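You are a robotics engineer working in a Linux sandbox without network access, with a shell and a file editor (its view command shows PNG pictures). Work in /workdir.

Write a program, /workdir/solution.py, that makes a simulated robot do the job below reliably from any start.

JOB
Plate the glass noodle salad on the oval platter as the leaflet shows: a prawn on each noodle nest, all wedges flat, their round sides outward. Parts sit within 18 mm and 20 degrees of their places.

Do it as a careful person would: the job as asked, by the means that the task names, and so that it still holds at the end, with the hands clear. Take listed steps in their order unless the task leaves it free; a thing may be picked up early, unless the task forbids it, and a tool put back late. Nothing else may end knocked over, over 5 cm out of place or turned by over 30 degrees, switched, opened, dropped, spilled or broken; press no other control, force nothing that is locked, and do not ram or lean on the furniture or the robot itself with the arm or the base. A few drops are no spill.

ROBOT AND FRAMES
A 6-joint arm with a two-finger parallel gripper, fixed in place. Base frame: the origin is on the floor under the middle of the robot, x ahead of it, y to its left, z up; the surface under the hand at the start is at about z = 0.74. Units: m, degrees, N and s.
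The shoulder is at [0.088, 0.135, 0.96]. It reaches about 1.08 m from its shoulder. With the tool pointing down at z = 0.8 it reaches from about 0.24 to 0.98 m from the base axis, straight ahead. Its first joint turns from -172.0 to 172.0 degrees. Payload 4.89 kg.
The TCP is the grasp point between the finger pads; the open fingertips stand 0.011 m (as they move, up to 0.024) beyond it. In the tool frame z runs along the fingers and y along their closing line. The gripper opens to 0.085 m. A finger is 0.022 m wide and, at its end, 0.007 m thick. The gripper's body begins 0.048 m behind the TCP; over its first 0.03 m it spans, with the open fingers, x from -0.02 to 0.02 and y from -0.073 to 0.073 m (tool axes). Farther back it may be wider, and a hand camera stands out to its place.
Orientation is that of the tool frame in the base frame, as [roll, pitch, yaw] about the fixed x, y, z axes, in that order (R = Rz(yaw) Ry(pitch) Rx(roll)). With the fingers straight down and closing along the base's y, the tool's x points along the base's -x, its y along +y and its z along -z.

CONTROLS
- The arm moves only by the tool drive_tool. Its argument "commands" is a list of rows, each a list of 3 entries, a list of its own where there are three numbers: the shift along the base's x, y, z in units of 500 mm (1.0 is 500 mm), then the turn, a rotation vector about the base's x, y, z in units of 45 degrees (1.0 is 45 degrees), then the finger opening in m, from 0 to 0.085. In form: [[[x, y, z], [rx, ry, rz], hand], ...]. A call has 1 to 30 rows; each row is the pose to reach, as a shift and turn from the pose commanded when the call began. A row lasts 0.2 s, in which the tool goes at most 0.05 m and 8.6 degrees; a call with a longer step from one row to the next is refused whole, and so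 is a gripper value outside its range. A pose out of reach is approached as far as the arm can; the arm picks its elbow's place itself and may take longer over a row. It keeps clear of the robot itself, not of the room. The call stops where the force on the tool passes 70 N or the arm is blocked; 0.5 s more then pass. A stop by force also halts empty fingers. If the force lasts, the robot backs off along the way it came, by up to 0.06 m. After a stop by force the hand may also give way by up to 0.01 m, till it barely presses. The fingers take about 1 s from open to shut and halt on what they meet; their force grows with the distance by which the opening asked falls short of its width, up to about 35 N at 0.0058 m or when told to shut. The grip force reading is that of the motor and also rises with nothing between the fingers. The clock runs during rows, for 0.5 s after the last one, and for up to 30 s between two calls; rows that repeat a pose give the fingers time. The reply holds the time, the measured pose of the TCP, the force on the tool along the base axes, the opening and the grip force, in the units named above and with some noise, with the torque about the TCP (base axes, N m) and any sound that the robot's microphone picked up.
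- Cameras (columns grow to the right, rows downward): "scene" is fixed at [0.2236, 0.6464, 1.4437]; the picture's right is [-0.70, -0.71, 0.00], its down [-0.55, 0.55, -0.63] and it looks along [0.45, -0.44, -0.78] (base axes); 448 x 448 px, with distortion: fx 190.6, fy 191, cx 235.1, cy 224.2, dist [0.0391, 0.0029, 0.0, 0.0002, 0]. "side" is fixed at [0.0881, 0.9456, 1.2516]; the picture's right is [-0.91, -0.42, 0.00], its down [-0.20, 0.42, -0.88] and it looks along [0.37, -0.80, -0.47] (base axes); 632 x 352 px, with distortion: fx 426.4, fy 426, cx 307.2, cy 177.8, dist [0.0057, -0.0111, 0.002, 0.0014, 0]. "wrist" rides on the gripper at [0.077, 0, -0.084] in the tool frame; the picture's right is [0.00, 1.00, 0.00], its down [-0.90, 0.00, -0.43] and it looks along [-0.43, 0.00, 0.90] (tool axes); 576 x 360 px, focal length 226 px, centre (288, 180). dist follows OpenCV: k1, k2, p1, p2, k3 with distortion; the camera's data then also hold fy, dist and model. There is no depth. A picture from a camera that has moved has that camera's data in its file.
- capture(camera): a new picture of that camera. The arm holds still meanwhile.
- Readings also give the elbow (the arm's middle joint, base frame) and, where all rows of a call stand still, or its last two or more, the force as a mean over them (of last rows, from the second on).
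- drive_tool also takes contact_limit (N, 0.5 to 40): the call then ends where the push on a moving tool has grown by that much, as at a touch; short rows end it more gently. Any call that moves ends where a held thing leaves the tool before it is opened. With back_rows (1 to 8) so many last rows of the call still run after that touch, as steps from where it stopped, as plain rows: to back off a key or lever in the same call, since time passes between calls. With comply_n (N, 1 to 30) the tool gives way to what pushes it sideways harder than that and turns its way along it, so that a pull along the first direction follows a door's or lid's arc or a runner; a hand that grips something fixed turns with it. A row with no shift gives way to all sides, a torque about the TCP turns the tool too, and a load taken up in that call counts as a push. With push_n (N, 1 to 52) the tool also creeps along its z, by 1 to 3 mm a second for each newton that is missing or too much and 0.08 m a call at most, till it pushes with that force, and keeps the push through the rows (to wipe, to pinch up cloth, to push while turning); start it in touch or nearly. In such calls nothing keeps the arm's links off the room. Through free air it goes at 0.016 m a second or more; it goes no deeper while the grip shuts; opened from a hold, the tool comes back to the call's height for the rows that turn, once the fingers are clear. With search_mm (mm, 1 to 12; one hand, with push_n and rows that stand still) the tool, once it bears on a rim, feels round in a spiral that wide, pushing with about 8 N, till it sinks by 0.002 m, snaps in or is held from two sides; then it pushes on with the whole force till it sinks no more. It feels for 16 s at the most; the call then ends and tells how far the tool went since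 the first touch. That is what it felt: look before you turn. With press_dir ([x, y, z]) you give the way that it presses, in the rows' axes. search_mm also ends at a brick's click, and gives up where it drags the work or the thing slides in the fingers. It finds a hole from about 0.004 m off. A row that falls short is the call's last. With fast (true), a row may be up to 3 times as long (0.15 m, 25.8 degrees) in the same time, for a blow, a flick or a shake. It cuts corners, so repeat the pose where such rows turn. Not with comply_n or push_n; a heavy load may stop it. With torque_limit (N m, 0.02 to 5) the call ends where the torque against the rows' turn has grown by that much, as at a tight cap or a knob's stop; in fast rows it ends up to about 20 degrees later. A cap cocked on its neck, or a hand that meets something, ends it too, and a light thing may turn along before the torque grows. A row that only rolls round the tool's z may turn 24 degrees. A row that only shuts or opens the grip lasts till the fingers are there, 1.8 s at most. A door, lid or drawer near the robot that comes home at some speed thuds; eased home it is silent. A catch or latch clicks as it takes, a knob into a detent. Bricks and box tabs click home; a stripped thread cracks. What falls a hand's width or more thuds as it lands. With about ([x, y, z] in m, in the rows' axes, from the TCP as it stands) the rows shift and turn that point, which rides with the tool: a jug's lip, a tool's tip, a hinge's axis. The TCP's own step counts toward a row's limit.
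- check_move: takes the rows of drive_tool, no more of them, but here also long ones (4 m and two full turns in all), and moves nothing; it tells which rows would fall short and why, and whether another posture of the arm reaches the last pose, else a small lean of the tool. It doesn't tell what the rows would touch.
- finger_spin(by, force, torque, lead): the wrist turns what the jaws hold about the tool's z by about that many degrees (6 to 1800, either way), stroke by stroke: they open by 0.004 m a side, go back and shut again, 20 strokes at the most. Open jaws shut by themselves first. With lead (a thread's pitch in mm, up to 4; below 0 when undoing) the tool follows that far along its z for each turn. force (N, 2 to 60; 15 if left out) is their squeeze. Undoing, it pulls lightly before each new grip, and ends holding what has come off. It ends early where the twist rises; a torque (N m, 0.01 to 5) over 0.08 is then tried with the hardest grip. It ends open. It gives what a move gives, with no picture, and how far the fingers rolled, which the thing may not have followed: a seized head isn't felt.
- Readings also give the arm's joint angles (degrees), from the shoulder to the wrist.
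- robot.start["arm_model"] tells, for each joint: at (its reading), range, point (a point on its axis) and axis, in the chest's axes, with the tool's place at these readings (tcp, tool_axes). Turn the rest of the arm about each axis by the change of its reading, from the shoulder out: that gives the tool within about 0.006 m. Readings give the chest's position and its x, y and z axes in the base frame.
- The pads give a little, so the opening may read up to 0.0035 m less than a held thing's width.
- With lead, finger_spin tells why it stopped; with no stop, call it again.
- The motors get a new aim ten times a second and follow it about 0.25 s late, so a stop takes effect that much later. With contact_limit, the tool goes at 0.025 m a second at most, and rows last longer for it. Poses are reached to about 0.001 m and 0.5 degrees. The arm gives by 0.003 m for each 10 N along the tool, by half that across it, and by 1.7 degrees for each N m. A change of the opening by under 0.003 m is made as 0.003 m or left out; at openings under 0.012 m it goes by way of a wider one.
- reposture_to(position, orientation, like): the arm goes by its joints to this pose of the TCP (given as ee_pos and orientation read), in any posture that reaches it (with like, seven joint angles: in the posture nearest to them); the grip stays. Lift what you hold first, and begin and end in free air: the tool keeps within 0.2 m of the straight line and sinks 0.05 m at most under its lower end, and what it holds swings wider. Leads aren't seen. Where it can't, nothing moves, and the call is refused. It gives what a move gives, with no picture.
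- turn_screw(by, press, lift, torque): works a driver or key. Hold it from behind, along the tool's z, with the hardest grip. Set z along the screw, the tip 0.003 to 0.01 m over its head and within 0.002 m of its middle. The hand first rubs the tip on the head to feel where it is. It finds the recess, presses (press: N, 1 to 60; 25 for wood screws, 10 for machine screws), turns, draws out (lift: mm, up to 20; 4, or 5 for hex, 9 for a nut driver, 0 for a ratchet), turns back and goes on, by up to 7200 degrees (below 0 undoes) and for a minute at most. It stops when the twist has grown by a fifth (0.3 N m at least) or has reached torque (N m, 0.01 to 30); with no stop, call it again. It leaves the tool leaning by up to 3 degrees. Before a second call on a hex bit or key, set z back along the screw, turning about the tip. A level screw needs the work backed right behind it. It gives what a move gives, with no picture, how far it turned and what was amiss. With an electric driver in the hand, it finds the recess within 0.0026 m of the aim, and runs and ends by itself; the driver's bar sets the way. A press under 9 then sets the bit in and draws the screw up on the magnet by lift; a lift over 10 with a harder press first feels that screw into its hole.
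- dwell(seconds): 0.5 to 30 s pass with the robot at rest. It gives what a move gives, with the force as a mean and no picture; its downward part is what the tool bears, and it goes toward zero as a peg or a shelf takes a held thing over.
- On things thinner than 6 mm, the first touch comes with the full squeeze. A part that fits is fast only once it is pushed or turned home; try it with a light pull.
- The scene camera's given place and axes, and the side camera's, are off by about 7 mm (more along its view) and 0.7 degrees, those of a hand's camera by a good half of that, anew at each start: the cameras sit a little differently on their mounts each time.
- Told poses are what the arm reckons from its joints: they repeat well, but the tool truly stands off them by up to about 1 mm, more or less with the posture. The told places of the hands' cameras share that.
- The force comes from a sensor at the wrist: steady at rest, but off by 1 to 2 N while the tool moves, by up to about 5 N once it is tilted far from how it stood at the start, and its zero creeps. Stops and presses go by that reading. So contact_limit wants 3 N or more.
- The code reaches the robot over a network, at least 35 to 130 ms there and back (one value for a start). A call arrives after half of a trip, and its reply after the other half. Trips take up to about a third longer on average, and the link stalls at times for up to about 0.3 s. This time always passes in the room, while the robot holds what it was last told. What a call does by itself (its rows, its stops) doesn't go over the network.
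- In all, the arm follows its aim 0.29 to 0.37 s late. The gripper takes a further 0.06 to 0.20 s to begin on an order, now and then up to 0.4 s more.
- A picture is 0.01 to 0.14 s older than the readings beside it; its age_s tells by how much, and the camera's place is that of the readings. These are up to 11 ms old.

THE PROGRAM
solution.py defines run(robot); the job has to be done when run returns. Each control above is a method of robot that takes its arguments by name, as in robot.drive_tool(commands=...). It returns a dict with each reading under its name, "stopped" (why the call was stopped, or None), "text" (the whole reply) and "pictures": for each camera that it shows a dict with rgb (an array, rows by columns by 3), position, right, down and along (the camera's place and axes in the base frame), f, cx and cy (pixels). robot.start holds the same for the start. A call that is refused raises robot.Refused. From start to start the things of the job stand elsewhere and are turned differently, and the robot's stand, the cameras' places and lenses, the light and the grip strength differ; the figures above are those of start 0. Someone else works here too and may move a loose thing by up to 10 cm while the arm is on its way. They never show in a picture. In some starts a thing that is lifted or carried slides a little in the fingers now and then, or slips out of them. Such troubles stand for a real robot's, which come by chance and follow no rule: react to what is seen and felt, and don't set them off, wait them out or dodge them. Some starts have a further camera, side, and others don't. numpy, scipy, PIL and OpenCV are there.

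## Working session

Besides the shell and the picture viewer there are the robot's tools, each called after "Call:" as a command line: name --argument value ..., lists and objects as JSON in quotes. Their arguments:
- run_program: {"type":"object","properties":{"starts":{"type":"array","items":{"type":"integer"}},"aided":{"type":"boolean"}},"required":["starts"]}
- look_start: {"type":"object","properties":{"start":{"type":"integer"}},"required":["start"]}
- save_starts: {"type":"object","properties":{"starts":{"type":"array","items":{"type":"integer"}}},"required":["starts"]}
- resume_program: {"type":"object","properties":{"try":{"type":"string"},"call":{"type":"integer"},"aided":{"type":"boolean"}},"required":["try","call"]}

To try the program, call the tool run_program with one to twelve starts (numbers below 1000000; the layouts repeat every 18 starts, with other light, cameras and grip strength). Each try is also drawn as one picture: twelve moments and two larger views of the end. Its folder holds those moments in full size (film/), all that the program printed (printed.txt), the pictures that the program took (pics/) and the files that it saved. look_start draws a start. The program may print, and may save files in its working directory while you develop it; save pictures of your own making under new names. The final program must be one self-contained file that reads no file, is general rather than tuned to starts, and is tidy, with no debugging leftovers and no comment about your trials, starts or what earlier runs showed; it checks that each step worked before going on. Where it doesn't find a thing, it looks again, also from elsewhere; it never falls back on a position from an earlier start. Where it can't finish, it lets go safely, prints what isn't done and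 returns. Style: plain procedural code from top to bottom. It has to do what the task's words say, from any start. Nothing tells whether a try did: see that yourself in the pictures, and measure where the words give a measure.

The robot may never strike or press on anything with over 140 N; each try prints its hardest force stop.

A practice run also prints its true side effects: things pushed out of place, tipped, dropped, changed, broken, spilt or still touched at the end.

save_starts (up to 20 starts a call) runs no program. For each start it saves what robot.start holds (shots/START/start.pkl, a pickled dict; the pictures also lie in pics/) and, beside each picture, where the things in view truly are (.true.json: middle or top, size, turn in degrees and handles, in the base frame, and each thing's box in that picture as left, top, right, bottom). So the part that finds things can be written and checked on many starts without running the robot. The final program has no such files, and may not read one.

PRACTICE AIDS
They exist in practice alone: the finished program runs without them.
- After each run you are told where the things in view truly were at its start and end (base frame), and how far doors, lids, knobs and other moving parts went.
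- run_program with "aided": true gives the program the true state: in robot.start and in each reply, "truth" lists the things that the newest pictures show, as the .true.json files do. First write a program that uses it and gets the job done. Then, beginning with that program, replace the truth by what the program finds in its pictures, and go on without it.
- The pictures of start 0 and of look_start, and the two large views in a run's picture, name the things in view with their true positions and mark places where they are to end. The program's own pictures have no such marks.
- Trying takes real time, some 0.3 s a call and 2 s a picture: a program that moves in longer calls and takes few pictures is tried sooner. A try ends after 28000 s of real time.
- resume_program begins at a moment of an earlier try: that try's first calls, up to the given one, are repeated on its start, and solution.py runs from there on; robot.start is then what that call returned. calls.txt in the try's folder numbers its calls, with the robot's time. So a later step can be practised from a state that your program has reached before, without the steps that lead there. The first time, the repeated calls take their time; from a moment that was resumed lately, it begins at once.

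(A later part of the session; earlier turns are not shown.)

```bash
cd /workdir && cat src/a_head.py src/b_shapes.py src/c_views.py
```

```text
"""Plate the glass noodle salad on the oval platter as the leaflet shows it.

The hand camera is calibrated on the platter's leaf, the table is mapped, and then each part is looked at from
near by, gripped gently, set on its place and checked there. Lengths are in metres, angles in degrees.
"""
from types import SimpleNamespace

import cv2
import numpy as np
from scipy import ndimage
from scipy.interpolate import CubicSpline
from scipy.optimize import least_squares, linprog
from scipy.spatial.transform import Rotation

# The leaflet's steps in their order: kind, place on the platter (x to the right, y to the far side) and turn.
# A wedge's own y points to its round side, a prawn's own x to the gap between its head and its tail.
RECIPE = [
    ("nest", -0.058, 0.0, 0), ("nest", 0.0, 0.0, 0), ("nest", 0.058, 0.0, 0),
    ("prawn", 0.058, 0.0, 80), ("prawn", 0.0, 0.0, 40), ("prawn", -0.058, 0.0, 0),
    ("onion", -0.078, 0.056, 0), ("onion", -0.026, 0.060, 0), ("onion", 0.026, 0.060, 0), ("onion", 0.078, 0.056, 0),
    ("tomato", -0.078, -0.056, 180), ("tomato", -0.026, -0.060, 180),
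    ("tomato", 0.026, -0.060, 180), ("tomato", 0.078, -0.056, 180),
    ("lime", 0.118, 0.022, -90), ("lime", 0.118, -0.022, -90),
    ("bowl", -0.115, 0.0, 0),
]
SIZE = {
    "nest": (0.052, 0.052, 0.026), "prawn": (0.039, 0.039, 0.013), "onion": (0.046, 0.021, 0.013),
    "tomato": (0.046, 0.025, 0.013), "lime": (0.038, 0.019, 0.013), "bowl": (0.050, 0.050, 0.024),
}
WEDGES = ("onion", "tomato", "lime")
ROUND = ("nest", "bowl")
LEAF = (0.142, 0.0885)
RIM = 1.22  # the platter's outer edge, in sizes of the leaf
LEAF_HEIGHT = 0.006
RIM_HEIGHT = 0.022
LEAFLET = (0.42, 0.30)
LEAFLET_LEAN = 30
BOARD_HEIGHT = 0.010
LEVEL = np.cos(np.radians(45))  # a part whose own z rises less than this has tumbled
UP = np.array([0.0, 0.0, 1.0])
DOWN = np.diag([-1.0, 1.0, -1.0])


# ---------------------------------------------------------------- geometry

def turn(axis, angle):
    return Rotation.from_rotvec(np.multiply.outer(angle, unit(np.asarray(axis, float))), degrees=True).as_matrix()


def unit(v):
    return v / (np.linalg.norm(v, axis=-1, keepdims=True) + 1e-12)


def heading(v):
    return np.degrees(np.arctan2(v[1], v[0]))


def wrap(angle):
    return (angle + 180) % 360 - 180


def at_height(xy, z):
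    xy = np.asarray(xy, float)[..., :2]
    return np.concatenate([xy, np.broadcast_to(z, xy.shape[:-1])[..., None]], -1)


def grid(*axes):
    return np.stack(np.meshgrid(*axes, indexing="ij"), -1).reshape(-1, len(axes))


def ring(radius, z, count=36):
    t = np.linspace(0, 2 * np.pi, count + 1)
    return at_height(np.c_[radius * np.cos(t), radius * np.sin(t)], z)


def oval_size(points):
    """For points in the platter's frame, the size of the rounded oblong through them: 1 on the leaf's edge."""
    return (np.abs(points[..., :2] / LEAF) ** 2.97).sum(-1) ** (1 / 2.97)


def oval(size, count=120):
    rays = ring(1.0, 0.0, count)[:-1]
    return rays * size / oval_size(rays)[:, None]


def posed(pose, points):
    """Points given in the frame of a pose (p, R), in the base frame."""
    return np.asarray(points) @ pose.R.T + pose.p


def local(pose, points):
    return (points - pose.p) @ pose.R


def apart(a, b):
    return float(np.linalg.norm(a[:2] - b[:2]))


def tilt_of(R):
    """How far a frame's z is from the vertical, up or down."""
    return float(np.degrees(np.arccos(min(abs(R[2, 2]), 1.0))))


def angle_between(a, b):
    return float(np.degrees(Rotation.from_matrix(a @ b.T).magnitude()))


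def shifted(pose, shift):
    return make_pose(pose.p + shift, pose.R)


def carried_along(pose, old, new):
    """Where a pose ends up if it rides on a frame that goes from old to new."""
    return make_pose(posed(new, local(old, pose.p)), new.R @ old.R.T @ pose.R)


def make_pose(p, R, **more):
    return SimpleNamespace(p=np.asarray(p, float), R=np.asarray(R, float), **more)


# ---------------------------------------------------------------- shapes of the parts

# Radii and heights of the round parts, from the foot up.
PROFILE = {"nest": [(0.024, -0.013), (0.026, -0.002), (0.0245, 0.005), (0.0205, 0.013)],
           "bowl": [(0.0192, -0.012), (0.0228, -0.006), (0.025, 0.001), (0.025, 0.012)]}


def curve(points, thickness=0.0, faces=(0.0, 0.0), weight=1.0):
    """Rows of an outline model: point, tangent, two adjoining face normals (None: outward), tube radius and weight."""
    middle, tangent = (points[1:] + points[:-1]) / 2, unit(np.diff(points, axis=0))
    normals = [np.broadcast_to(np.cross(tangent, UP) if face is None else face, middle.shape) for face in faces]
    return np.c_[middle, tangent, *normals, np.broadcast_to(thickness, len(middle)), np.full(len(middle), weight)]


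def wedge_rim(kind, z, inset=0.0):
    length, width, _ = SIZE[kind]
    t = np.linspace(0, np.pi, 27)
    arc = np.c_[(length / 2 - inset) * np.cos(t), (width - inset) * np.sin(t) - width / 2]
    return at_height(np.r_[arc, np.linspace(arc[-1], arc[0], 21)[1:]], z)


def prawn_spine():
    """Centre line of a prawn from head to tail, and its half thickness there."""
    knots = np.array([(9.5, 8.5, 6.6), (-0.8, 13.6, 6.9), (-10.8, 9.5, 6.4), (-14.8, -0.8, 5.8),
                      (-10.5, -10.8, 4.6), (0.0, -15.7, 3.6), (7.0, -14.2, 3.2), (12.7, -10.2, 3.9)]) / 1000
    along = np.r_[0, np.cumsum(np.linalg.norm(np.diff(knots[:, :2], axis=0), axis=1))]
    smooth = CubicSpline(along, knots)(np.linspace(0, along[-1], 31))
    return at_height(smooth, 0.0), smooth[:, 2]


def outline_model(kind, tumbled):
    """The edges by which a part is recognised; while it lies flat, those on its underside count for little."""
    length, width, height = SIZE[kind]
    top = height / 2
    if kind in ROUND and tumbled:
        radii, levels = np.array(PROFILE[kind]).T
        axis = np.linspace(-top * UP, top * UP, 9)
        side = np.interp((axis[1:, 2] + axis[:-1, 2]) / 2, levels, radii)
        edges = [curve(ring(radii[0], -top), faces=(-UP, None)), curve(ring(radii[-1], top), faces=(UP, None)),
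                 curve(axis, side), curve(axis[::-1], side[::-1])]
        if kind == "bowl":
            far_side = curve(ring(0.0075, 0.001)[::-1], 0.0175, faces=(None, None))
            return np.concatenate(edges + [far_side, curve(ring(0.0221, top), faces=(UP, UP))])
        return np.concatenate(edges + [curve(ring(0.022, -top), faces=(-UP, -UP)), curve(ring(0.012, top), faces=(UP, UP)),
                                       curve(ring(length / 2, 0.0), faces=(None, None), weight=0.5)])
    if kind == "nest":
        strands = [curve(ring(r, z, 24)) for r, z in ((0.008, top), (0.012, top), (0.016, top - 0.001))]
        return np.concatenate(strands + [curve(ring(0.015, 0.0), 0.0105, weight=2.0)])
    if kind == "bowl":
        rim = [curve(ring(radius, top - 0.0007)) for radius in (0.0221, 0.0255)]
        return np.concatenate(rim + [curve(ring(0.0233, 0.003), weight=0.5)])
    if kind == "prawn":
        spine, thickness = prawn_spine()
        ends = np.array([((15.5, 4.5), (9.0, 2.9)), ((9.0, 2.9), (3.5, 5.0)), ((9.8, -7.2), (15.6, -13.2))]) / 1000
        return np.concatenate([curve(spine, thickness[1:]), curve(spine[::-2], thickness[-2::-2])]
                              + [curve(at_height(np.linspace(*end, 4), 0.0), weight=2.0) for end in ends])
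    inset = 0.0008 if kind == "lime" else 0.0
    minor = 1.0 if tumbled else 0.15
    edges = [curve(wedge_rim(kind, top, inset), faces=(UP, None)),
             curve(wedge_rim(kind, -top), faces=(-UP, None), weight=minor)]
    for side in (-1, 1):
        axis = np.linspace([0, -width / 2, side * top], [0, -width / 2, -side * top], 9)
        edges.append(curve(axis + [side * length / 2, 0, 0], faces=([0, -1, 0], [side, 0, 0]),
                           weight=minor if tumbled else 0.1))
        if tumbled:
            edges.append(curve(axis, length / 2, faces=2 * [[-side, 0.12, 0]]))
    return np.concatenate(edges)


def inner_points(kind):
    """Points at which a part shows its own colour."""
    top = SIZE[kind][2] / 2
    if kind == "prawn":
        spine, thickness = prawn_spine()
        return np.concatenate([(spine + side * thickness[:, None] * unit(spine))[:-4] for side in (-0.6, 0, 0.6)])
    if kind in ROUND:
        return np.r_[ring(0.007, top - 0.004, 12), ring(0.014, top - 0.004, 20)]
    return np.r_[wedge_rim(kind, top)[::2] * [0.7, 0.7, 0.8], wedge_rim(kind, top)[::4] * [0.35, 0.35, 0.8]]


def body_points(kind):
    """Points that span a part's body."""
    if kind == "prawn":
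        spine, thickness = prawn_spine()
        ways = [unit(spine), UP, -UP]
        return np.concatenate([spine + thickness[:, None] * way for way in ways])
    if kind in ROUND:
        return np.concatenate([ring(radius, z) for radius, z in PROFILE[kind]])
    return np.concatenate([wedge_rim(kind, side * SIZE[kind][2] / 2) for side in (1, -1)])


def sole_points(kind):
    """Points on which a part rests when it lies flat, seen from above."""
    rim = prawn_spine()[0] * 1.1 if kind == "prawn" else ring(0.021, 0.0) if kind in ROUND else wedge_rim(kind, 0.0)
    return np.r_[rim, rim / 2]


BODY = {kind: body_points(kind) for kind in SIZE}
OUTLINE = {(kind, tumbled): outline_model(kind, tumbled) for kind in SIZE for tumbled in (False, True)}
INNER = {kind: inner_points(kind) for kind in SIZE}
SOLE = {kind: sole_points(kind) for kind in SIZE}


def outline_of(kind, R):
    return OUTLINE[kind, R[2, 2] < LEVEL]


# ---------------------------------------------------------------- pictures

def make_view(picture, mount=np.zeros(6)):
    """A picture with its camera; mount is the camera's shift and turn from where it is said to be."""
    axes = np.array([picture["right"], picture["down"], picture["along"]], float)
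    return SimpleNamespace(
        picture=picture, at=np.array(picture["position"]) + mount[:3] @ axes,
        axes=Rotation.from_rotvec(mount[3:]).as_matrix() @ axes,
        focal=np.array([picture["f"], picture.get("fy", picture["f"])]),
        centre=np.array([picture["cx"], picture["cy"]]) - 0.5, dist=picture.get("dist"))


def project(view, points):
    rays = (points - view.at) @ view.axes.T
    xy = rays[..., :2] / np.maximum(rays[..., 2:], 1e-3)
    if view.dist is not None:
        k1, k2, p1, p2, k3 = view.dist
        r2 = np.minimum((xy ** 2).sum(-1, keepdims=True), 5)
        xy = xy * (1 + r2 * (k1 + r2 * (k2 + r2 * k3)) + 2 * (xy @ [[p2], [p1]])) + r2 * [p2, p1]
    return xy * view.focal + view.centre


def sample(image, pixels):
    table = np.clip(pixels, -9, 9999).astype(np.float32).reshape(-1, pixels.shape[-2], 2)
    values = [cv2.remap(image, table[k:k + 30000], None, cv2.INTER_LINEAR) for k in range(0, len(table), 30000)]
    return np.concatenate(values).reshape(pixels.shape[:-1] + image.shape[2:])


def log_colour(rgb):
    """Brightness, redness and yellowness, as logarithms of green, red over green and green over blue."""
    red, green, blue = np.moveaxis(np.log(np.asarray(rgb, np.float32) + 4), -1, 0)
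    return np.stack([green, red - green, green - blue], -1)


def hue_of(colour):
    return np.degrees(np.arctan2(colour[..., 2], colour[..., 1])), np.hypot(colour[..., 1], colour[..., 2])


def within(value, low, high, soft):
    return np.clip(np.minimum(value - low, high - value) / soft + 1, 0, 1)


def clear_of_fingers(xy):
    """Whether rays of the hand camera (right and down over along) pass the open fingers."""
    across, down = np.abs(xy[..., 0]), xy[..., 1]
    return (down < 0.10) | ((across < 0.24) & (down < 0.58)) | ((across > 0.70) & (down < 0.36))


def develop(view, white):
    """Add to a view of the hand camera its colours, the part free of the fingers, and its edges.

    An edge is kept as a vector of twice its normal's angle, so that its two sides count alike.
    """
    rgb = view.picture["rgb"].astype(np.float32)
    view.colour = log_colour(rgb) - np.float32(white)
    rays = (np.moveaxis(np.mgrid[:rgb.shape[0], :rgb.shape[1]][::-1], 0, -1) - view.centre) / view.focal
    view.free = clear_of_fingers(rays).astype(np.float32)
    smooth, level = cv2.GaussianBlur(rgb, (0, 0), 0.6), cv2.GaussianBlur(rgb, (0, 0), 4) + 6
    channels = np.float32([[0, 1, 0], [1.8, -1.8, 0], [0, 1.3, -1.3]])
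    gx, gy = (cv2.transform(cv2.Scharr(smooth, -1, *order) / 32 / level, channels) for order in ((1, 0), (0, 1)))
    energy = (gx * gx + gy * gy).sum(-1)
    direction = np.dstack([(gx * gx - gy * gy).sum(-1), 2 * (gx * gy).sum(-1)]) * view.free[..., None]
    floor = max(0.025 ** 2, 3 * float(np.median(energy)))
    view.sharp = direction / (cv2.dilate(energy, np.ones((3, 3))) + floor)[..., None]
    view.broad = direction / (energy + floor)[..., None]
    return view


def outline_in(view, model, p, R):
    """Pixels, doubled normals and weights of a model's outline in a view, for many poses at once."""
    eye = np.einsum("nji,nj->ni", R, view.at - p)[:, None]
    sight = eye - model[:, :3]
    facing = np.maximum((sight * model[:, 6:9]).sum(-1), (sight * model[:, 9:12]).sum(-1)) >= 0
    points = model[:, :3] + model[:, 12:13] * unit(np.cross(model[:, 3:6], sight))
    axes = R.transpose(0, 2, 1)
    pixels = project(view, points @ axes + p[:, None])
    step = unit(project(view, (points + 1e-4 * model[:, 3:6]) @ axes + p[:, None]) - pixels)
    normals = np.stack([step[..., 1] ** 2 - step[..., 0] ** 2, -2 * step[..., 0] * step[..., 1]], -1)
    weights = facing * model[:, 13]
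    return pixels, normals * (weights / weights.sum(-1, keepdims=True))[..., None]


def outline_score(views, model, p, R):
    total = 0.0
    for view in views:
        pixels, normals = outline_in(view, model, p, R)
        total = total + (sample(view.sharp, pixels) * normals).sum((1, 2))
    return total / len(views)


def climb(score, spread, rounds=9, count=90):
    """The offsets from zero, of about the given spread, at which a score of many offsets is highest."""
    random = np.random.default_rng(0)
    best, cover = np.zeros(len(spread)), np.eye(len(spread))
    for _ in range(rounds):
        tries = best + random.standard_normal((count, len(spread))) @ np.linalg.cholesky(cover).T
        tries[0] = best
        good = tries[np.argsort(-score(tries * spread))[:count // 7]]
        cover = 0.3 * cover + 0.7 * (good - best).T @ (good - best) / len(good)
        best = good.mean(0)
    return best * spread


def refine(views, model, pose, spread, rounds=9):
    """Fit a pose to the edges in the views; spread bounds the search in x, y, z and the turns about them."""
    def moved(offsets):
        return pose.p + offsets[:, :3], Rotation.from_rotvec(offsets[:, 3:], degrees=True).as_matrix() @ pose.R

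    p, R = moved(climb(lambda d: outline_score(views, model, *moved(d)), np.array(spread, float), rounds)[None])
    return make_pose(p[0], R[0], score=float(outline_score(views, model, p, R)[0]))


def mosaic(views, points, feature, power=6):
    """A feature of the views at points in space, mostly from the nearest view, and the distance of that view."""
    total, weights, nearest = 0.0, 1e-9, np.inf
    for view in views:
        pixels = project(view, points)
        distance = np.where(sample(view.free, pixels) > 0.99, np.linalg.norm(points - view.at, axis=-1), np.inf)
        weight = (0.4 / distance)[..., None] ** power
        total = total + weight * feature(view, pixels).reshape(points.shape[:-1] + (-1,))
        weights, nearest = weights + weight, np.minimum(nearest, distance)
    return (total / weights).astype(np.float32), nearest


def colour_at(view, pixels):
    return sample(view.colour, pixels)


def sheet(pose, xs, ys):
    """A raster of points in the xy plane of a pose."""
    return posed(pose, at_height(grid(xs, ys), 0.0)).reshape(len(xs), len(ys), 3)


def morph(image, operation, cells):
    disc = cv2.getStructuringElement(cv2.MORPH_ELLIPSE, (cells, cells))
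    return cv2.morphologyEx(image.astype(np.float32), operation, disc)
```

```bash
cd /workdir && cat src/e_parts.py
```

```text
# ---------------------------------------------------------------- finding the parts

LOW = 0.7  # a sighting less sure than this is passed over, and one surer than SURE is not doubted
SURE = 1.25
ON_NEST_BONUS = 0.3  # a prawn stands out less against the noodles
TUMBLED_BONUS = 0.1  # and a tumbled part is only looked for where one is missed
# The outline score from which a part counts as seen.
CLEAR_FIT = {"nest": 0.17, "prawn": 0.42, "onion": 0.42, "tomato": 0.42, "lime": 0.42, "bowl": 0.35}
CLEAR_FIT_TUMBLED_NEST = 0.24
# The usual ways in which a part lies, as tilts about its x, each with its handicap; and its tilts after a fall.
USUAL_TILTS = {"nest": {0: 0.0, 180: 0.1}, "bowl": {0: 0.0}, "prawn": {0: 0.0, 180: 0.12}}
USUAL_TILTS.update(dict.fromkeys(WEDGES, {0: 0.0, 90: 0.05, -90: 0.15}))
TUMBLED_TILTS = {"nest": range(0, 181, 20), "bowl": range(0, 181, 15), "prawn": range(0, 181, 30)}
TUMBLED_TILTS.update(dict.fromkeys(WEDGES, (0, 27, 54, 81)))


def make_part(kind, pose, sure):
    """A part at a pose, with its stance: the turn that takes its own frame to one with z up as it lies."""
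    R = pose.R @ turn([0, 1, 0], 180) if kind in WEDGES and pose.R[2, 2] < 0 else pose.R
    stance = np.eye(3) if R[2, 2] > 0 else turn([1, 0, 0], 180)
    if abs(R[2, 2]) < LEVEL:
        rise = 90 * round(heading(R[2]) / 90) if kind in WEDGES else heading(R[2])
        stance = turn([1, 0, 0], 90) @ turn(UP, 90 - rise)
    return make_pose(pose.p, R, kind=kind, stance=stance, sure=sure)


def colour_match(kind, colour):
    """How well colours suit a kind of part, from 0 to 1."""
    hue, strength = hue_of(colour)
    if kind == "tomato":
        return within(hue, 15, np.maximum(39, 25 + 13 * strength), 5) * within(strength, 0.6, 9, 0.3)
    if kind == "prawn":
        return within(hue, 10, 43, 6) * within(strength, 0.2, 0.7, 0.12)
    if kind == "lime":
        return within(hue, 88, 106, 12 + 18 * (hue > 100)) * within(strength, 0.42, 9, 0.15)
    if kind == "bowl":
        return within(hue, 42, 62, 7) * within(strength, 0.7, 9, 0.25)
    if kind == "nest":
        return within(hue, 62, 82, 7) * within(strength, 0.17, 0.5, 0.1)
    return within(colour[..., 1], -0.05, 0.07, 0.06) * within(colour[..., 2], -0.03, 0.22, 0.1)


def likeness(kind, view, pixels):
    """A cheap cue for a kind of part: its colour, and for the pale ones their brightness or their strands."""
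    colour = colour_at(view, pixels)
    match = colour_match(kind, colour)
    if kind == "onion":
        return np.clip(1.6 * (colour[..., 0] - colour[..., 2] + 1.5), 0, None)
    if kind == "nest":
        return 2.5 * match * np.linalg.norm(sample(view.broad, pixels), axis=-1)
    return match


def candidates(world, views, kind, points, white):
    """Points of a raster of 2 mm at which a kind of part may lie, in its own colour or as white as an onion."""
    cue, distance = mosaic(views, points, lambda view, pixels: likeness("onion" if white else kind, view, pixels), 2)
    cue = morph(cue, cv2.MORPH_TOPHAT, 33 if kind in ROUND else 19)
    cue = cv2.GaussianBlur(cue, (0, 0), 3 if kind in WEDGES else 5)
    peaks = (cue == cv2.dilate(cue, np.ones((11, 11)))) & (cue > 0.14) & (distance < 0.7)
    peaks &= (furniture(world, points, -0.01) == 0) & (local(world.table, points)[..., 0] > world.near - 0.01)
    return points[peaks][np.argsort(-cue[peaks])]


def rough_poses(views, kind, xy, heights, stance):
    """For each height, the best of all turns and of the places round xy, for a part in the given stance."""
    R = turn(UP, np.arange(0, 1 if kind in ROUND and tilt_of(stance) < 1 else 360, 10.0)) @ stance
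    steps = 0.0015 * (np.arange(-16, 17) if kind in ROUND and stance[2, 2] < LEVEL else np.arange(-8, 9))
    places = grid(heights, xy[0] + steps, xy[1] + steps)[:, [1, 2, 0]]
    middle = places.mean(0)
    total = 0.0
    for view in views:
        pixels, normals = outline_in(view, outline_of(kind, stance)[::2], np.tile(middle, (len(R), 1)), R)
        shifts = (project(view, places) - project(view, middle)).astype(np.float32)
        found = sample(view.broad, pixels.astype(np.float32)[:, None] + shifts[None, :, None])
        total = total + np.einsum("ypmc,ymc->yp", found, normals.astype(np.float32)) / len(views)
    poses = []
    for scores, spots in zip(np.split(total, len(heights), axis=1), np.split(places, len(heights))):
        which, where = np.unravel_index(np.argmax(scores), scores.shape)
        poses.append(make_pose(spots[where], R[which], score=float(scores.max())))
    return poses


def settled(world, kind, pose, margin):
    """A level pose lowered onto what is under it, aslant if that is a board's edge; margin widens the boards."""
    sole = SOLE[kind] @ pose.R.T
    plane = np.c_[np.ones(len(sole)), sole[:, :2]]
    height, *slope = linprog([1, 0, 0], -plane, -support(world, pose.p + sole, margin), bounds=(None, None)).x
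    normal = unit(UP - at_height(slope, 0.0))
    tilt = turn(np.cross(UP, normal), np.degrees(np.arccos(normal[2])))
    return make_pose(at_height(pose.p, height + SIZE[kind][2] / 2 / normal[2]), tilt @ pose.R)


def ways_to_rest(world, kind, rough):
    """The different poses in which a part may come to rest from its rough poses, each with a handicap."""
    ways = []
    for margin in (0.0, -0.003, 0.003, -0.008, 0.008):
        for pose in rough:
            way = settled(world, kind, pose, margin)
            if all(abs(way.p[2] - old.p[2]) > 0.001 or apart(way.p, old.p) > 0.004 or angle_between(way.R, old.R) > 25
                   for old, _ in ways):
                ways.append((way, 4 * abs(margin)))
    return ways


def fit_resting(world, views, kind, xy, levels, stance):
    """The best pose of a part near xy that rests on one of the levels or across two of them, or None."""
    uneven = len(levels) > 1 and tilt_of(stance) < 45
    heights = np.array(levels + [np.mean(levels)] * uneven) - (BODY[kind] @ stance[2]).min()
    rough = sorted(rough_poses(views, kind, xy, heights, stance), key=lambda pose: -pose.score)
    if rough[0].score * colour_fit(views, kind, rough[0]) < 0.85 * clear_fit(kind, stance):
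        return None
    spin, stereo = 0 if kind in ROUND else 4, len(views) > 1
    poses = []
    for start, handicap in ways_to_rest(world, kind, rough) if uneven else [(pose, 0.0) for pose in rough]:
        lean = 1.5 * (tilt_of(start.R @ stance.T) > 2 and kind != "nest")
        fit = refine(views, outline_of(kind, stance), start, [0.001, 0.001, 0.0003 * stereo, lean, lean, spin], 7)
        fit.score *= 1 - 2 * handicap - 50 * abs(fit.p[2] - start.p[2])
        fit.p[2] = start.p[2]
        poses.append(fit)
    return max(poses, key=lambda pose: pose.score)


def strandedness(view, points):
    """High for the top of a nest, with its pale strands, and low for its smooth, deep yellow underside."""
    pixels = project(view, points)
    strength = hue_of(np.median(colour_at(view, pixels), axis=0))[1]
    return np.median(np.linalg.norm(sample(view.broad, pixels), axis=-1)) + 2 * (0.42 - strength)


def colour_fit(views, kind, pose):
    """How well the colours inside a part at that pose suit its kind, from 0.25 to 1.

    A tomato whose top is white with glare is told by its sides.
    """
    standing = is_standing(pose)
    inner = posed(pose, INNER[kind] * [1, 1, 0 if standing else np.sign(pose.R[2, 2])])
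    matches = []
    for view in views:
        colour = np.median(colour_at(view, project(view, inner)), axis=0)
        match = colour_match("nest" if kind == "onion" and standing else kind, colour)
        if kind == "onion" and not standing:
            around = colour_at(view, project(view, posed(pose, BODY[kind] * [1.2, 1.4, 1])))
            match *= within(colour[0] - colour[2] - np.percentile(around[:, 0] - around[:, 2], 60), 0.12, 9, 0.12)
        if kind == "bowl" and not is_upright(pose):
            match = max(match * standing, within(hue_of(colour)[1], 0, 0.15, 0.1))
        if kind == "tomato" and hue_of(colour)[1] < 0.16 and colour[0] > -0.15:
            sides = colour_at(view, project(view, posed(pose, BODY[kind] * 0.9)))
            match = np.percentile(colour_match(kind, sides), 80)
        matches.append(match)
    face = 1.0
    if kind == "nest" and not standing:
        strands = np.mean([strandedness(view, inner) for view in views])
        face = within(strands, 0.22, 9, 0.1) if is_upright(pose) else within(strands, -9, 0.18, 0.1)
    return min(1.0, 0.25 + 0.5 * face * (max(matches) + np.mean(matches)))


def clear_fit(kind, R):
    return CLEAR_FIT_TUMBLED_NEST if kind == "nest" and R[2, 2] < LEVEL else CLEAR_FIT[kind]


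def shape_fit(views, kind, pose):
    """How clearly the views show the outline of a part at that pose; from 1 up it is taken to be there.

    Edges that all run one way, as those of a board or a finger, count for nothing.
    """
    model = outline_of(kind, pose.R)
    shapes = []
    for view in views:
        pixels, normals = (values[0] for values in outline_in(view, model, pose.p[None], pose.R[None]))
        votes = (sample(view.sharp, pixels) * normals).sum(-1)
        crosswise = (votes.sum() - np.linalg.norm(votes @ unit(normals))) / (1 - np.linalg.norm(normals.sum(0)))
        shapes.append(min(votes.sum(), 1.15 * crosswise))
    return np.mean(shapes) / clear_fit(kind, pose.R)


def levels_round(world, point):
    """The heights of the surfaces that a part at about this point may rest on."""
    heights = support(world, np.r_[point[None], point + ring(0.015, 0.0, 12), point + ring(0.032, 0.0, 24)])
    levels = world.table.p[2] + np.array([0.0, LEAF_HEIGHT, BOARD_HEIGHT])
    return [float(level) for level in levels if (np.abs(heights - level) < 1e-7).any()] or [float(heights[0])]


def identify(world, views, kind, point, levels):
    """The part of that kind near the point, if it lies in one of the usual ways, or None."""
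    near = [view for view in views if in_sight(world, view, point)]
    distances = np.array([np.linalg.norm(view.at - point) for view in near])
    near = [near[k] for k in np.argsort(distances)[:3] if distances[k] < 1.6 * distances.min()]
    best = None
    for tilt, handicap in USUAL_TILTS[kind].items() if near else ():
        pose = fit_resting(world, near, kind, point, levels, turn([1, 0, 0], tilt))
        if pose is not None:
            part = make_part(kind, pose, shape_fit(near, kind, pose) * colour_fit(near, kind, pose) - handicap)
            part.sure += ON_NEST_BONUS * any(rides_on(part, nest) for nest in world.parts)
            best = part if best is None or part.sure > best.sure else best
        if best is not None and best.sure > SURE and kind != "prawn":
            break
    return best if best is not None and best.sure > LOW and not is_printed(world, best) else None


def is_printed(world, pose):
    """Whether a sighting is only one of the leaflet's drawings."""
    return leaflet_height(world, pose.p, 0.004) > 0


def can_rest(world, kind, pose, others):
    """Whether a part could stay at that pose: not sunk into its support, its middle between the points that bear it."""
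    body = posed(pose, BODY[kind])
    borne = body[body[:, 2] < np.maximum(support(world, body, 0.003), parts_height(others, body, 0.003)) + 0.004]
    return (len(borne) > 0 and ((borne - pose.p) @ COMPASS.T).max(0).min() > -0.003
            and (body[:, 2] - support(world, body, -0.004)).min() > -0.004)


def identify_tumbled(world, views, kind, point, others):
    """The part of that kind near the point, in any pose in which its support and the others may hold it, or None."""
    around = np.r_[point[None], point + ring(0.015, 0.0, 12)]
    floors = support(world, around)
    levels = np.arange(floors.min(), max(floors.max(), parts_height(others, around, 0.005).max()) + 0.003, 0.005)
    rough = []
    for tilt in TUMBLED_TILTS[kind]:
        for hinge in range(0, 1 if kind in ROUND or tilt % 180 == 0 else 360, 30):
            stance = turn([1, 0, 0], tilt) @ turn(UP, hinge)
            rough += rough_poses(views, kind, point, levels - (BODY[kind] @ stance[2]).min(), stance)
    rough.sort(key=lambda pose: -pose.score * colour_fit(views, kind, pose))
    parts = []
    for start in rough[:8]:
        pose = refine(views, outline_of(kind, start.R), start, [0.001, 0.001, 0.002, 7, 7, 7], 14)
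        sure = shape_fit(views, kind, pose) * colour_fit(views, kind, pose) + TUMBLED_BONUS
        if sure > LOW and can_rest(world, kind, pose, others) and not is_printed(world, pose):
            parts.append(make_part(kind, pose, sure))
    return max(parts, key=lambda part: part.sure, default=None)


def spots_for(world, views, kind, middle, radius, level, white=False):
    """The places within a radius of a point at which a kind of part may rest on that level."""
    steps = np.arange(-radius - 0.03, radius + 0.03, 0.002)
    points = sheet(make_pose(at_height(middle, level + SIZE[kind][2] - 0.003), np.eye(3)), steps, steps)
    return [spot for spot in candidates(world, views, kind, points, white) if apart(spot, middle) < radius + 0.01]


def surest(sightings):
    """Of sightings that exclude one another, the surest."""
    parts = []
    for part in sorted(filter(None, sightings), key=lambda part: -part.sure):
        if not any(clashes(part, other) for other in parts):
            parts.append(part)
    return parts


def find_parts(world, views, middle, radius, expected=()):
    """The parts that the views show within a radius of a point; expected ones are looked for where they last were."""
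    nest_top = world.platter.p[2] + SIZE["nest"][2]
    found = []
    for kind, on_nest in [(kind, False) for kind in SIZE] + [("prawn", True)]:
        spots = spots_for(world, views, kind, middle, radius, nest_top if on_nest else world.table.p[2] + 0.005)
        spots += [part.p for part in expected if part.kind == kind and (part.p[2] > nest_top) == on_nest
                  and all(apart(part.p, spot) > 0.008 for spot in spots)]
        for spot in spots:
            size = oval_size(local(world.platter, spot))
            if size < 1 or size > RIM and not on_nest:
                found.append(identify(world, views, kind, spot, [nest_top] if on_nest else levels_round(world, spot)))
    return surest(found)


def penetration(a, b):
    """How far two parts reach into one another."""
    ways = np.r_[COMPASS, a.R.T, -a.R.T, b.R.T, -b.R.T].T
    return ((posed(a, BODY[a.kind]) @ ways).max(0) - (posed(b, BODY[b.kind]) @ ways).min(0)).min()


def clashes(a, b):
    """Whether two parts would fill the same space, so that only one of them can be there."""
    _, width, height = np.add(SIZE[a.kind], SIZE[b.kind]) / 2
    alike = a.kind == b.kind
    close = apart(a.p, b.p) < 0.75 * width and abs(a.p[2] - b.p[2]) < height - 0.005 + 0.01 * alike
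    return close and (alike or penetration(a, b) > 0.005)


def rides_on(part, nest):
    return nest.kind == "nest" and apart(part.p, nest.p) < 0.02 and part.p[2] > nest.p[2] + 0.012


def is_covered(part, others):
    return any(apart(other.p, part.p) < 0.022 and other.p[2] > part.p[2] + 0.01 for other in others)


def is_upright(part):
    return part.R[2, 2] >= LEVEL


def is_standing(part):
    return abs(part.R[2, 2]) < LEVEL
```

```bash
cd /workdir && cat src/f_arm.py src/g_survey.py
```

```text
# ---------------------------------------------------------------- the arm and the hand

OPEN = 0.085
CRUISE = 0.066  # fingers and what they hold travel this far over the table, above the plated parts
HIGH = 0.33  # and this far above the leaflet
COMPASS = ring(1.0, 0.0, 24)[:-1]
BALL = np.r_[COMPASS[::3], unit(COMPASS[::3] - UP), -UP[None]]


def tip_of(gap):
    """How far the fingertips stand beyond the TCP."""
    return np.interp(gap, [0.0, 0.025, 0.04, 0.055, 0.07, 0.085], [0.0241, 0.0237, 0.0227, 0.0201, 0.016, 0.0109])


def hand_points(gap):
    """Points on the fingers, the gripper's body and its camera, in the tool frame."""
    def jaws(xs, profile):
        return [[x, side * (gap / 2 + out), tip_of(gap) - back]
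                for x in xs for out, back in profile for side in (-1, 1)]

    tips = jaws(np.linspace(-0.011, 0.011, 7), [(0, 0), (0.0035, 0), (0.0075, 0), (0.011, 0.002), (0.014, 0.004)])
    knuckles = jaws([-0.019, 0, 0.019], [(0.018, 0.039), (0.033, 0.045), (0.043, 0.07), (0.053, 0.095)])
    return np.r_[tips, knuckles, ring(0.02, -0.048, 4), ring(0.04, -0.085, 8), ring(0.045, -0.14, 8),
                 grid([-0.06, 0.07, 0.105], [-0.018, 0, 0.018], [-0.12, -0.096, -0.072])]


def wrist_of(world, pose):
    """The wrist's place from the shoulder, and the first joint's angle."""
    wrist = pose.p - 0.242 * pose.R[:, 2] - world.shoulder
    return wrist, heading(wrist) - np.degrees(np.arcsin(0.134 / max(np.hypot(*wrist[:2]), 0.134)))


def arm_points(world, pose):
    """Points on the wrist and the forearm, or None where the arm does not reach the pose."""
    wrist, swing = wrist_of(world, pose)
    side, along = turn(UP, swing)[:, 1], pose.R[:, 2]
    bend = wrist + 0.1 * unit(np.cross(side, along))
    forearm_end = bend - 0.134 * side
    span = np.linalg.norm(forearm_end)
    roll = np.degrees(np.arctan2(side @ pose.R[:, 0], side @ pose.R[:, 1]))
    if not (0.157 < span < 0.808 and abs(roll) < 166 and np.hypot(*wrist[:2]) > 0.14):
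        return None
    lift = np.degrees(np.arccos((0.425 ** 2 + span ** 2 - 0.392 ** 2) / (2 * 0.425 * span)))
    elbow = turn(side, -lift) @ unit(forearm_end) * 0.425
    middles = np.r_[[wrist + 0.06 * along, wrist, bend, bend - 0.067 * side], np.linspace(forearm_end, elbow, 6)]
    return (world.shoulder + middles[:, None] + 0.06 * BALL).reshape(-1, 3)


def parts_height(parts, points, margin):
    height = np.zeros(len(points))
    for part in parts:
        near = np.flatnonzero(np.abs(points[:, :2] - part.p[:2]).max(1) < 0.035 + margin)
        if len(near):
            body = posed(part, BODY[part.kind])
            over = near[(points[near] @ COMPASS.T < (body @ COMPASS.T).max(0) + margin).all(1)]
            height[over] = np.maximum(height[over], body[:, 2].max())
    return height


def headroom(world, pose, points, parts, margin=0.0015):
    """How far points on the tool stay above everything; negative where they don't, or the pose is out of reach."""
    arm = arm_points(world, pose)
    if arm is None or (arm[:, 2] < np.maximum(furniture(world, arm, 0.02), world.table.p[2] + 0.04)).any():
        return -1.0
    points = posed(pose, points)
    floors = [support(world, points, margin), furniture(world, points, 0.012), parts_height(parts, points, margin)]
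    return float((points[:, 2] - np.max(floors, axis=0)).min())


def tool_pose(world):
    R = Rotation.from_euler("xyz", world.state["orientation"], degrees=True).as_matrix()
    return make_pose(world.state["ee_pos"], R)


def yaw_and_lean(world, pose):
    """The tool's turn about the vertical, counted so that the last joint stays in its range, and its lean."""
    _, _, z, w = Rotation.from_matrix(pose.R @ DOWN).as_quat()
    swing = wrist_of(world, pose)[1]
    yaw = swing + wrap(np.degrees(2 * np.arctan2(z, w)) - swing)
    return yaw, Rotation.from_matrix(turn(UP, -yaw) @ pose.R @ DOWN).as_rotvec()


def line(world, start, goal, step=0.04, twist=7.0):
    """Poses from start to goal, at most that many metres and degrees apart."""
    (yaw0, lean0), (yaw1, lean1) = yaw_and_lean(world, start), yaw_and_lean(world, goal)
    angle = abs(yaw1 - yaw0) + np.degrees(np.linalg.norm(lean1 - lean0))
    count = int(max(np.linalg.norm(goal.p - start.p) / step, angle / twist)) + 1
    poses = []
    for share in np.arange(1, count + 1) / count:
        lean = Rotation.from_rotvec(lean0 + share * (lean1 - lean0)).as_matrix()
        R = turn(UP, yaw0 + share * (yaw1 - yaw0)) @ lean @ DOWN
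        poses.append(make_pose(start.p + share * (goal.p - start.p), R))
    return poses


def through(world, corners, step=0.04, twist=7.0):
    return [pose for a, b in zip(corners, corners[1:]) for pose in line(world, a, b, step, twist)]


def detours(world, start, goal):
    """The corners of ways that lead round the platter for a stretch, the tool turning evenly as it goes."""
    posts = at_height(posed(world.platter, oval(1.6, 12)), max(start.p[2], goal.p[2]))
    direct = line(world, start, goal, twist=3)
    for first, sense, count in grid(range(12), [1, -1], range(1, 7)):
        spots = posts[(first + sense * np.arange(count)) % 12]
        gone = np.cumsum(np.linalg.norm(np.diff(np.r_[[start.p], spots, [goal.p]], axis=0), axis=1))
        yield [make_pose(spot, direct[int(share * (len(direct) - 1))].R) for spot, share in zip(spots, gone / gone[-1])]


def fall_harm(world, points):
    """How bad it would be to lose a part over the points: by plated parts, the leaflet or the table's edge."""
    plated = np.reshape([part.p[:2] for part in world.parts if on_platter(world, part.p)], (-1, 2))
    by_parts = (np.linalg.norm(points[..., None, :2] - plated, axis=-1) < 0.05).any(-1)
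    at_edge = local(world.table, points)[..., 0] < world.near + 0.05
    return 8 * by_parts + 3 * (leaflet_height(world, points, 0.035) > 0) + 12 * at_edge


def burden(world, way, loaded):
    """A way's length; with a load, it counts many times where a fall would do harm."""
    corners = np.array([pose.p for pose in way])
    weights = 1 + loaded * fall_harm(world, np.linspace(corners[:-1], corners[1:], 30)).mean(0)
    return (np.linalg.norm(np.diff(corners, axis=0), axis=1) + 0.001) @ weights


def routes(world, start, goal, load):
    """The corners of the free ways between two poses in the air, the best first."""
    low, high = max(start.p[2], goal.p[2]), world.table.p[2] + HIGH
    ways = [[]] + (list(detours(world, start, goal)) if len(load) else [])
    for z in (low, max(low, high)):
        raised = [make_pose(at_height(pose.p, z), pose.R) for pose in (start, goal)]
        spots = at_height(posed(world.table, grid([-0.1, 0.0, 0.1], np.arange(-0.45, 0.5, 0.15), [0])), z)
        ways += [raised] + [[make_pose(spot, R)] for spot in spots for R in (start.R, goal.R)]
        ways += [[make_pose(spot, start.R), make_pose(spot, goal.R)] for spot in spots]
        ways += [[raised[0], make_pose(spot, start.R), make_pose(spot, goal.R), raised[1]] for spot in spots[7:14]]
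    points = np.r_[hand_points(world.gap), load]
    need = min(0.006, max(headroom(world, start, points, world.parts, 0.005), 0.0))
    for way in sorted(([start] + way + [goal] for way in ways), key=lambda way: burden(world, way, len(load) > 0)):
        if all(headroom(world, pose, points, world.parts, 0.005) >= need for pose in through(world, way, 0.025, 10)):
            yield way


def rows_to(world, poses):
    """The rows for a call that goes through poses; a turn that passes a half circle is counted on."""
    here, spin, rows = tool_pose(world), np.zeros(3), []
    for pose in poses:
        short = Rotation.from_matrix(pose.R @ here.R.T).as_rotvec(degrees=True)
        spin = min(short, short - 360 * unit(short), key=lambda option: np.linalg.norm(option - spin))
        rows.append([((pose.p - here.p) / 0.5).tolist(), (spin / 45).tolist(), float(world.gap)])
    return rows


def can_drive(world, poses):
    """Whether the arm, by the robot's own check, gets through the poses without meeting its body or a joint's end."""
    try:
        reply = world.robot.check_move(commands=rows_to(world, poses))
    except world.robot.Refused:
        trace("check refused", len(poses))
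        return False
    trace_check(reply, poses)
    return "would fall short" not in reply["text"]


def gets_to(world, pose):
    """Whether the arm can come down to a pose with a little room to spare, tried by a way well off its body."""
    def at_radius(spot, radius):
        outward = at_height(spot.p - world.shoulder, 0.0)
        return shifted(spot, radius * unit(outward) - outward)

    low = at_radius(pose, apart(pose.p, world.shoulder) - 0.015)
    above = shifted(low, CRUISE * UP)
    direct = line(world, tool_pose(world), above, 0.15, 30)
    wide = [at_radius(spot, max(apart(spot.p, world.shoulder), 0.55)) for spot in direct]
    return can_drive(world, wide + [above, low])


def drive(world, poses, **options):
    """Go through poses, one to a row; tells whether the last was reached."""
    for first in range(0, len(poses), 24):
        some = poses[first:first + 24]
        world.state = world.robot.drive_tool(commands=rows_to(world, some), **options)
        here, aim = tool_pose(world), some[-1]
        if world.state["stopped"] or np.linalg.norm(here.p - aim.p) > 0.006 or angle_between(here.R, aim.R) > 3:
            trace("short", world.state["stopped"], world.state["ee_pos"], world.state["force"], world.state["finger_gap"], world.state["grip_force"], world.state["time"], (some[-1].p - here.p), world.state["joint angles"], [l for l in world.state["text"].split("\n") if "sound" in l or "hear" in l])
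            return False
    return True


def move(world, goal, step=0.04, **options):
    return drive(world, line(world, tool_pose(world), goal, step), **options)


def travel(world, goal, load=np.zeros((0, 3)), step=0.04, twist=7.0):
    """Go to a pose in the air by a free way; load holds points on what is carried, in the tool frame."""
    for way, _ in zip(routes(world, tool_pose(world), goal, load), range(40)):
        if can_drive(world, through(world, way, 0.2, 40)):
            trace_way(world, way, load)
            return drive(world, through(world, way, step, twist))
    trace("no way", goal.p, len(load))
    return False


def set_fingers(world, *gaps):
    world.gap = gaps[-1]
    world.state = world.robot.drive_tool(commands=[[[0, 0, 0], [0, 0, 0], float(gap)] for gap in gaps])


def feel_to(world, goal):
    """Go to a pose slowly, ending at the first light touch; gives how far short of it the tool stopped."""
    way = goal.p - tool_pose(world).p
    near = shifted(goal, -unit(way) * min(0.016, np.linalg.norm(way)))
    drive(world, line(world, tool_pose(world), near, 0.005) + line(world, near, goal, 0.002), contact_limit=4)
    return float((goal.p - tool_pose(world).p) @ unit(way))


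def snap(world):
    return world.robot.capture(camera="wrist")["pictures"]["wrist"]


def look(world):
    return develop(make_view(snap(world), world.mount), world.white)


# ---------------------------------------------------------------- looking round

DIRECT = 0.03  # a look is trusted in full this far round its aim


def camera_over(point, z, yaw):
    """The upright tool pose at height z whose camera is over the point."""
    R = turn(UP, yaw) @ DOWN
    return make_pose(at_height(point - 0.077 * R[:, 0], z), R)


def find_platter(world):
    """Bring the hand over the platter and give its rough pose, or None."""
    start = world.robot.start
    level = at_height([0.3, 0.15], 0.74 + LEAF_HEIGHT)
    z = level[2] + HIGH
    guess = spot_platter([make_view(picture) for picture in start["pictures"].values()], level, 0.8, 0.02)
    here = tool_pose(world)
    move(world, make_pose(at_height(here.p, z), here.R))
    hunches = [] if guess is None else [guess.p]
    for spot in hunches + [turn(UP, azimuth) @ [0.55, 0, level[2]] for azimuth in (25, 50, 0)]:
        move(world, camera_over(spot - 0.05 * unit(at_height(spot, 0.0)), z, heading(spot)))
        views = [make_view(snap(world))]
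        rough = spot_platter(views, spot, 0.4, 0.02)
        if rough is not None:
            return spot_platter(views, rough.p, 0.04, 0.005)
    return None


def fit_views(world, pictures, platter, mount):
    """Fit the platter, the hand camera's mount and the rim's white to pictures; tells whether these agree."""
    world.platter, world.mount, agreeing = fit_leaf(pictures, platter, mount, True)
    views = [make_view(picture, world.mount) for picture in pictures]
    world.white = rim_white(views, world.platter)
    world.views = [develop(view, world.white) for view in views]
    trace("calibrated", world.platter.p, heading(world.platter.R[:, 0]), world.mount * 1e3, agreeing, world.white)
    return agreeing > 200


def calibrate(world, platter):
    """Measure the platter and the hand camera by pictures and a touch on the leaf; tells whether that worked."""
    pictures = []
    for height, yaws in ((HIGH, (0, 80, 140)), (0.15, (140, 50, -40, -140)), (HIGH, (-140, -80))):
        for yaw in heading(platter.p) - 12 + np.array(yaws):
            move(world, camera_over(platter.p - 0.04 * turn(UP, yaw)[:, 0], platter.p[2] + height, yaw))
            pictures.append(snap(world))
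    platter, mount, _ = fit_leaf(pictures, platter, np.zeros(6), True)
    set_fingers(world, 0.0)
    on_leaf = make_pose(platter.p + tip_of(0.0) * UP, turn(UP, heading(platter.p)) @ DOWN)
    move(world, shifted(on_leaf, 0.1 * UP))
    move(world, shifted(on_leaf, 0.025 * UP))
    drive(world, line(world, tool_pose(world), shifted(on_leaf, -0.02 * UP), 0.002), contact_limit=4)
    trace("touch", world.state["ee_pos"], world.state["force"], world.state["stopped"])
    if world.state["stopped"]:
        platter.p[2] = world.state["ee_pos"][2] - tip_of(0.0)
    move(world, shifted(on_leaf, 0.15 * UP))
    set_fingers(world, OPEN)
    return fit_views(world, pictures, platter, mount)


def sweep(world):
    """Pictures of the whole table from above."""
    views = []
    for row, x in enumerate((world.near + 0.07, 0.0, 0.16)):
        for y in (0.35, 0.0, -0.35)[::(-1) ** row]:
            spot = posed(world.table, [x, y, 0.0])
            yaws = heading(world.table.R[:, 0]) + np.array([0, 15, -15])
            poses = [camera_over(spot * [pull, pull, 1], spot[2] + HIGH, yaw)
                     for pull in (1, 0.92, 0.84) for yaw in yaws]
            pose = next((pose for pose in poses if headroom(world, pose, hand_points(OPEN), []) > 0.01), None)
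            if pose is not None and travel(world, pose):
                views.append(look(world))
    return views


def is_missing(world, kind):
    return sum(part.kind == kind for part in world.parts) < sum(step[0] == kind for step in RECIPE)


def take_stock(world, views):
    """Replace what is known of the parts that lie about by the surest that the views show; gives the rest."""
    found = find_parts(world, views, world.table.p, 0.7)
    world.parts = [part for part in world.parts if on_platter(world, part.p) or not is_upright(part)]
    others = []
    for part in found:
        if not any(clashes(part, other) for other in world.parts):
            (world.parts if is_missing(world, part.kind) else others).append(part)
    trace_parts("stock", world.parts)
    return others


def survey(world):
    """Find the platter, map the table and find the parts; tells whether that worked."""
    for _ in range(3):
        platter = find_platter(world)
        if platter is not None and calibrate(world, platter):
            break
    else:
        return False
    map_table(world)
    map_leaflet(world)
    fit_views(world, [view.picture for view in world.views + sweep(world)], world.platter, world.mount)
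    map_table(world)
    map_leaflet(world)
    map_boards_and_cloth(world)
    if world.platter.R[:, 1] @ world.table.R[:, 0] < 0:
        world.platter.R = turn(UP, 180) @ world.platter.R
    take_stock(world, world.views)
    return True


def on_platter(world, point):
    return oval_size(local(world.platter, point)) < 1.05


def viewpoints(world, point, standoff, liked):
    """Pairs of tool poses from which the point is seen straight down and from the side, the handiest first."""
    options = []
    for yaw, pitch, extra in grid(np.arange(0, 360, 20), [0, 15, -15, 30, -30], [0.0, 0.05, 0.16]):
        R = turn(UP, heading(-liked[:, 0]) + yaw) @ turn([0, 1, 0], pitch) @ DOWN
        options.append((abs(wrap(yaw)) / 60 + abs(pitch) / 10 + 60 * extra, R, standoff + extra))
    for _, R, distance in sorted(options, key=lambda option: option[0]):
        offsets = [0.04 + 0.3 * distance, 0, distance + 0.01], [0, 0, distance]
        pair = [aloft(world, make_pose(point - R @ offset, R), hand_points(OPEN)) for offset in offsets]
        if all(headroom(world, pose, hand_points(OPEN), world.parts, 0.005) > 0.008 for pose in pair):
            yield pair


def aloft(world, pose, points):
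    """The pose, raised as far as the points on the tool need to be at travelling height."""
    return shifted(pose, max(world.table.p[2] + CRUISE - posed(pose, points)[:, 2].min(), 0.0) * UP)


def find_tumbled(world, views, point, radius, found, sought):
    """Tumbled parts: those known at the point that are not found for sure, and a missing one of the sought kind."""
    clear = [part for part in found if part.sure > SURE]
    doubts = [(part.kind, part.p) for part in world.parts
              if apart(part.p, point) < DIRECT and not is_covered(part, clear)
              and not any(is_near(other, part.kind, part.p, DIRECT) for other in clear)]
    if sought and all(any(clashes(part, old) for old in world.parts) for part in clear if part.kind == sought):
        for level in world.table.p[2] + np.array([0.005, 0.02, 0.04]):
            spots = spots_for(world, views, sought, point, radius, level)
            for spot in spots + (spots_for(world, views, sought, point, radius, level, True) if sought == "bowl" else []):
                explained = any(apart(spot, part.p) < 0.012 and spot[2] < part.p[2] + 0.03 for part in clear)
                if not explained and all(kind != sought or apart(spot, other) > 0.008 for kind, other in doubts):
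                    doubts.append((sought, spot))
    tumbled = []
    for kind, spot in doubts:
        if all(in_sight(world, view, spot) for view in views):
            others = [part for part in clear + world.parts if part.kind != kind or apart(part.p, spot) > 0.02]
            tumbled.append(identify_tumbled(world, views, kind, spot, others))
    return [part for part in surest(tumbled)
            if all(other.sure < min(SURE, part.sure - 0.3) for other in found if clashes(part, other))]


def update_parts(world, views, point, radius, sought):
    """Bring what is known of the parts round a point up to date; gives the doubtful sightings of the sought kind.

    A part has to show in the newest view, and only one that should lie right at the point is struck off if it doesn't.
    A prawn's turn is unsure from the side, so there the known turn is kept if it is about the same.
    """
    def in_view(part, rule):
        return apart(part.p, point) < radius and rule(in_sight(world, view, part.p) for view in views)

    def is_gone(part):
        glimpsed = part.sure > 1 and any(is_near(other, part.kind, part.p, 0.004) for other in found)
        return apart(part.p, point) < DIRECT and in_view(part, all) and not (glimpsed or is_covered(part, found))

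    found = find_parts(world, views, point, radius, [part for part in world.parts if in_view(part, all)])
    found = surest(found + find_tumbled(world, views, point, radius, found, sought))
    found = [part for part in found if not in_view(part, all) or shape_fit(views[-1:], part.kind, part) > 0.5]
    trace_look(world, point, views, found)
    world.parts = [part for part in world.parts if not is_gone(part)]
    for part in found:
        rivals = [other for other in world.parts if clashes(part, other)]
        direct = apart(part.p, point) < DIRECT
        for other in rivals:
            if not direct and part.kind == other.kind == "prawn" and angle_between(part.R, other.R) < 20:
                part.R, part.stance = other.R, other.stance
        better = (direct or part.sure > SURE) and in_view(part, all) and not is_covered(part, found)
        if part.sure > 1 and in_view(part, any) and (better or not rivals):
            world.parts = [other for other in world.parts if not clashes(part, other)] + [part]
    return [part for part in found if part.kind == sought and not any(clashes(part, other) for other in world.parts)]


def doubt_plated(world):
    """Put the parts on the platter in doubt, and give them; a covered one is vouched for by what lies on it."""
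    plated = [part for part in world.parts if on_platter(world, part.p)]
    for part in plated:
        part.sure *= is_covered(part, plated)
    return plated


def follow_platter(world, pictures):
    """Check in new pictures where the platter is; tells whether it has moved, and so probably what lies on it."""
    old = world.platter
    new, _, agreeing = fit_leaf(pictures, old, world.mount, False)
    trace("platter", (new.p - old.p) * 1e3, angle_between(new.R, old.R), agreeing)
    views = [make_view(picture, world.mount) for picture in pictures]
    rough = spot_platter(views, old.p, 0.13, 0.007) if agreeing < 25 * len(views) else None
    if rough is not None:
        rough.R = rough.R if rough.R[:, 0] @ old.R[:, 0] > 0 else turn(UP, 180) @ rough.R
        new, _, agreeing = fit_leaf(pictures, rough, world.mount, False)
    if agreeing < 25 * len(views) or (apart(new.p, old.p) < 0.004 and angle_between(new.R, old.R) < 2.5):
        return False
    trace("PLATTER MOVED", (new.p - old.p) * 1e3, angle_between(new.R, old.R), agreeing)
    for part in doubt_plated(world):
        vars(part).update(vars(carried_along(part, old, new)))
    world.platter = new
    return True


def inspect(world, point, standoff=0.065, liked=None, sought=None):
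    """Look at a point from two places and update the parts round it; gives doubtful ones of the sought kind."""
    if world.gap != OPEN:
        set_fingers(world, OPEN)
    pairs = viewpoints(world, point, standoff, tool_pose(world).R if liked is None else liked)
    for pair, _ in zip(pairs, range(6)):
        views = [look(world) for pose in pair if travel(world, pose)]
        if len(views) == 2:
            if on_platter(world, point):
                follow_platter(world, [view.picture for view in views])
            return update_parts(world, views, point, 0.02 + 0.8 * standoff, sought)
    return []


def is_near(part, kind, point, radius):
    return part.kind == kind and apart(part.p, point) < radius


def look_for(world, kind, point, radius, liked=None):
    """The part that should lie at a point, looked for from one side after another as glare may hide it; or None."""
    first = tool_pose(world).R if liked is None else liked
    for yaw, standoff in ((0, 0.065), (90, 0.065), (180, 0.085), (-90, 0.11)):
        inspect(world, point, standoff, turn(UP, yaw) @ first)
        for part in world.parts:
            if is_near(part, kind, point, radius):
                return part
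    return None


def hunt(world, kind, points, standoff, liked=None):
    """Look at one point after another, and closely at doubtful sightings, while a part of that kind is missing."""
    for point in points:
        for hint in inspect(world, point, standoff, liked, kind)[:2] if is_missing(world, kind) else ():
            if is_missing(world, kind):
                inspect(world, hint.p, sought=kind)


def settle_doubts(world):
    """Look at each part that is in doubt, unless the look at a neighbour has settled that."""
    for part in list(world.parts):
        if part.sure == 0 and any(part is other for other in world.parts) and not is_covered(part, world.parts):
            look_for(world, part.kind, part.p, DIRECT)
```

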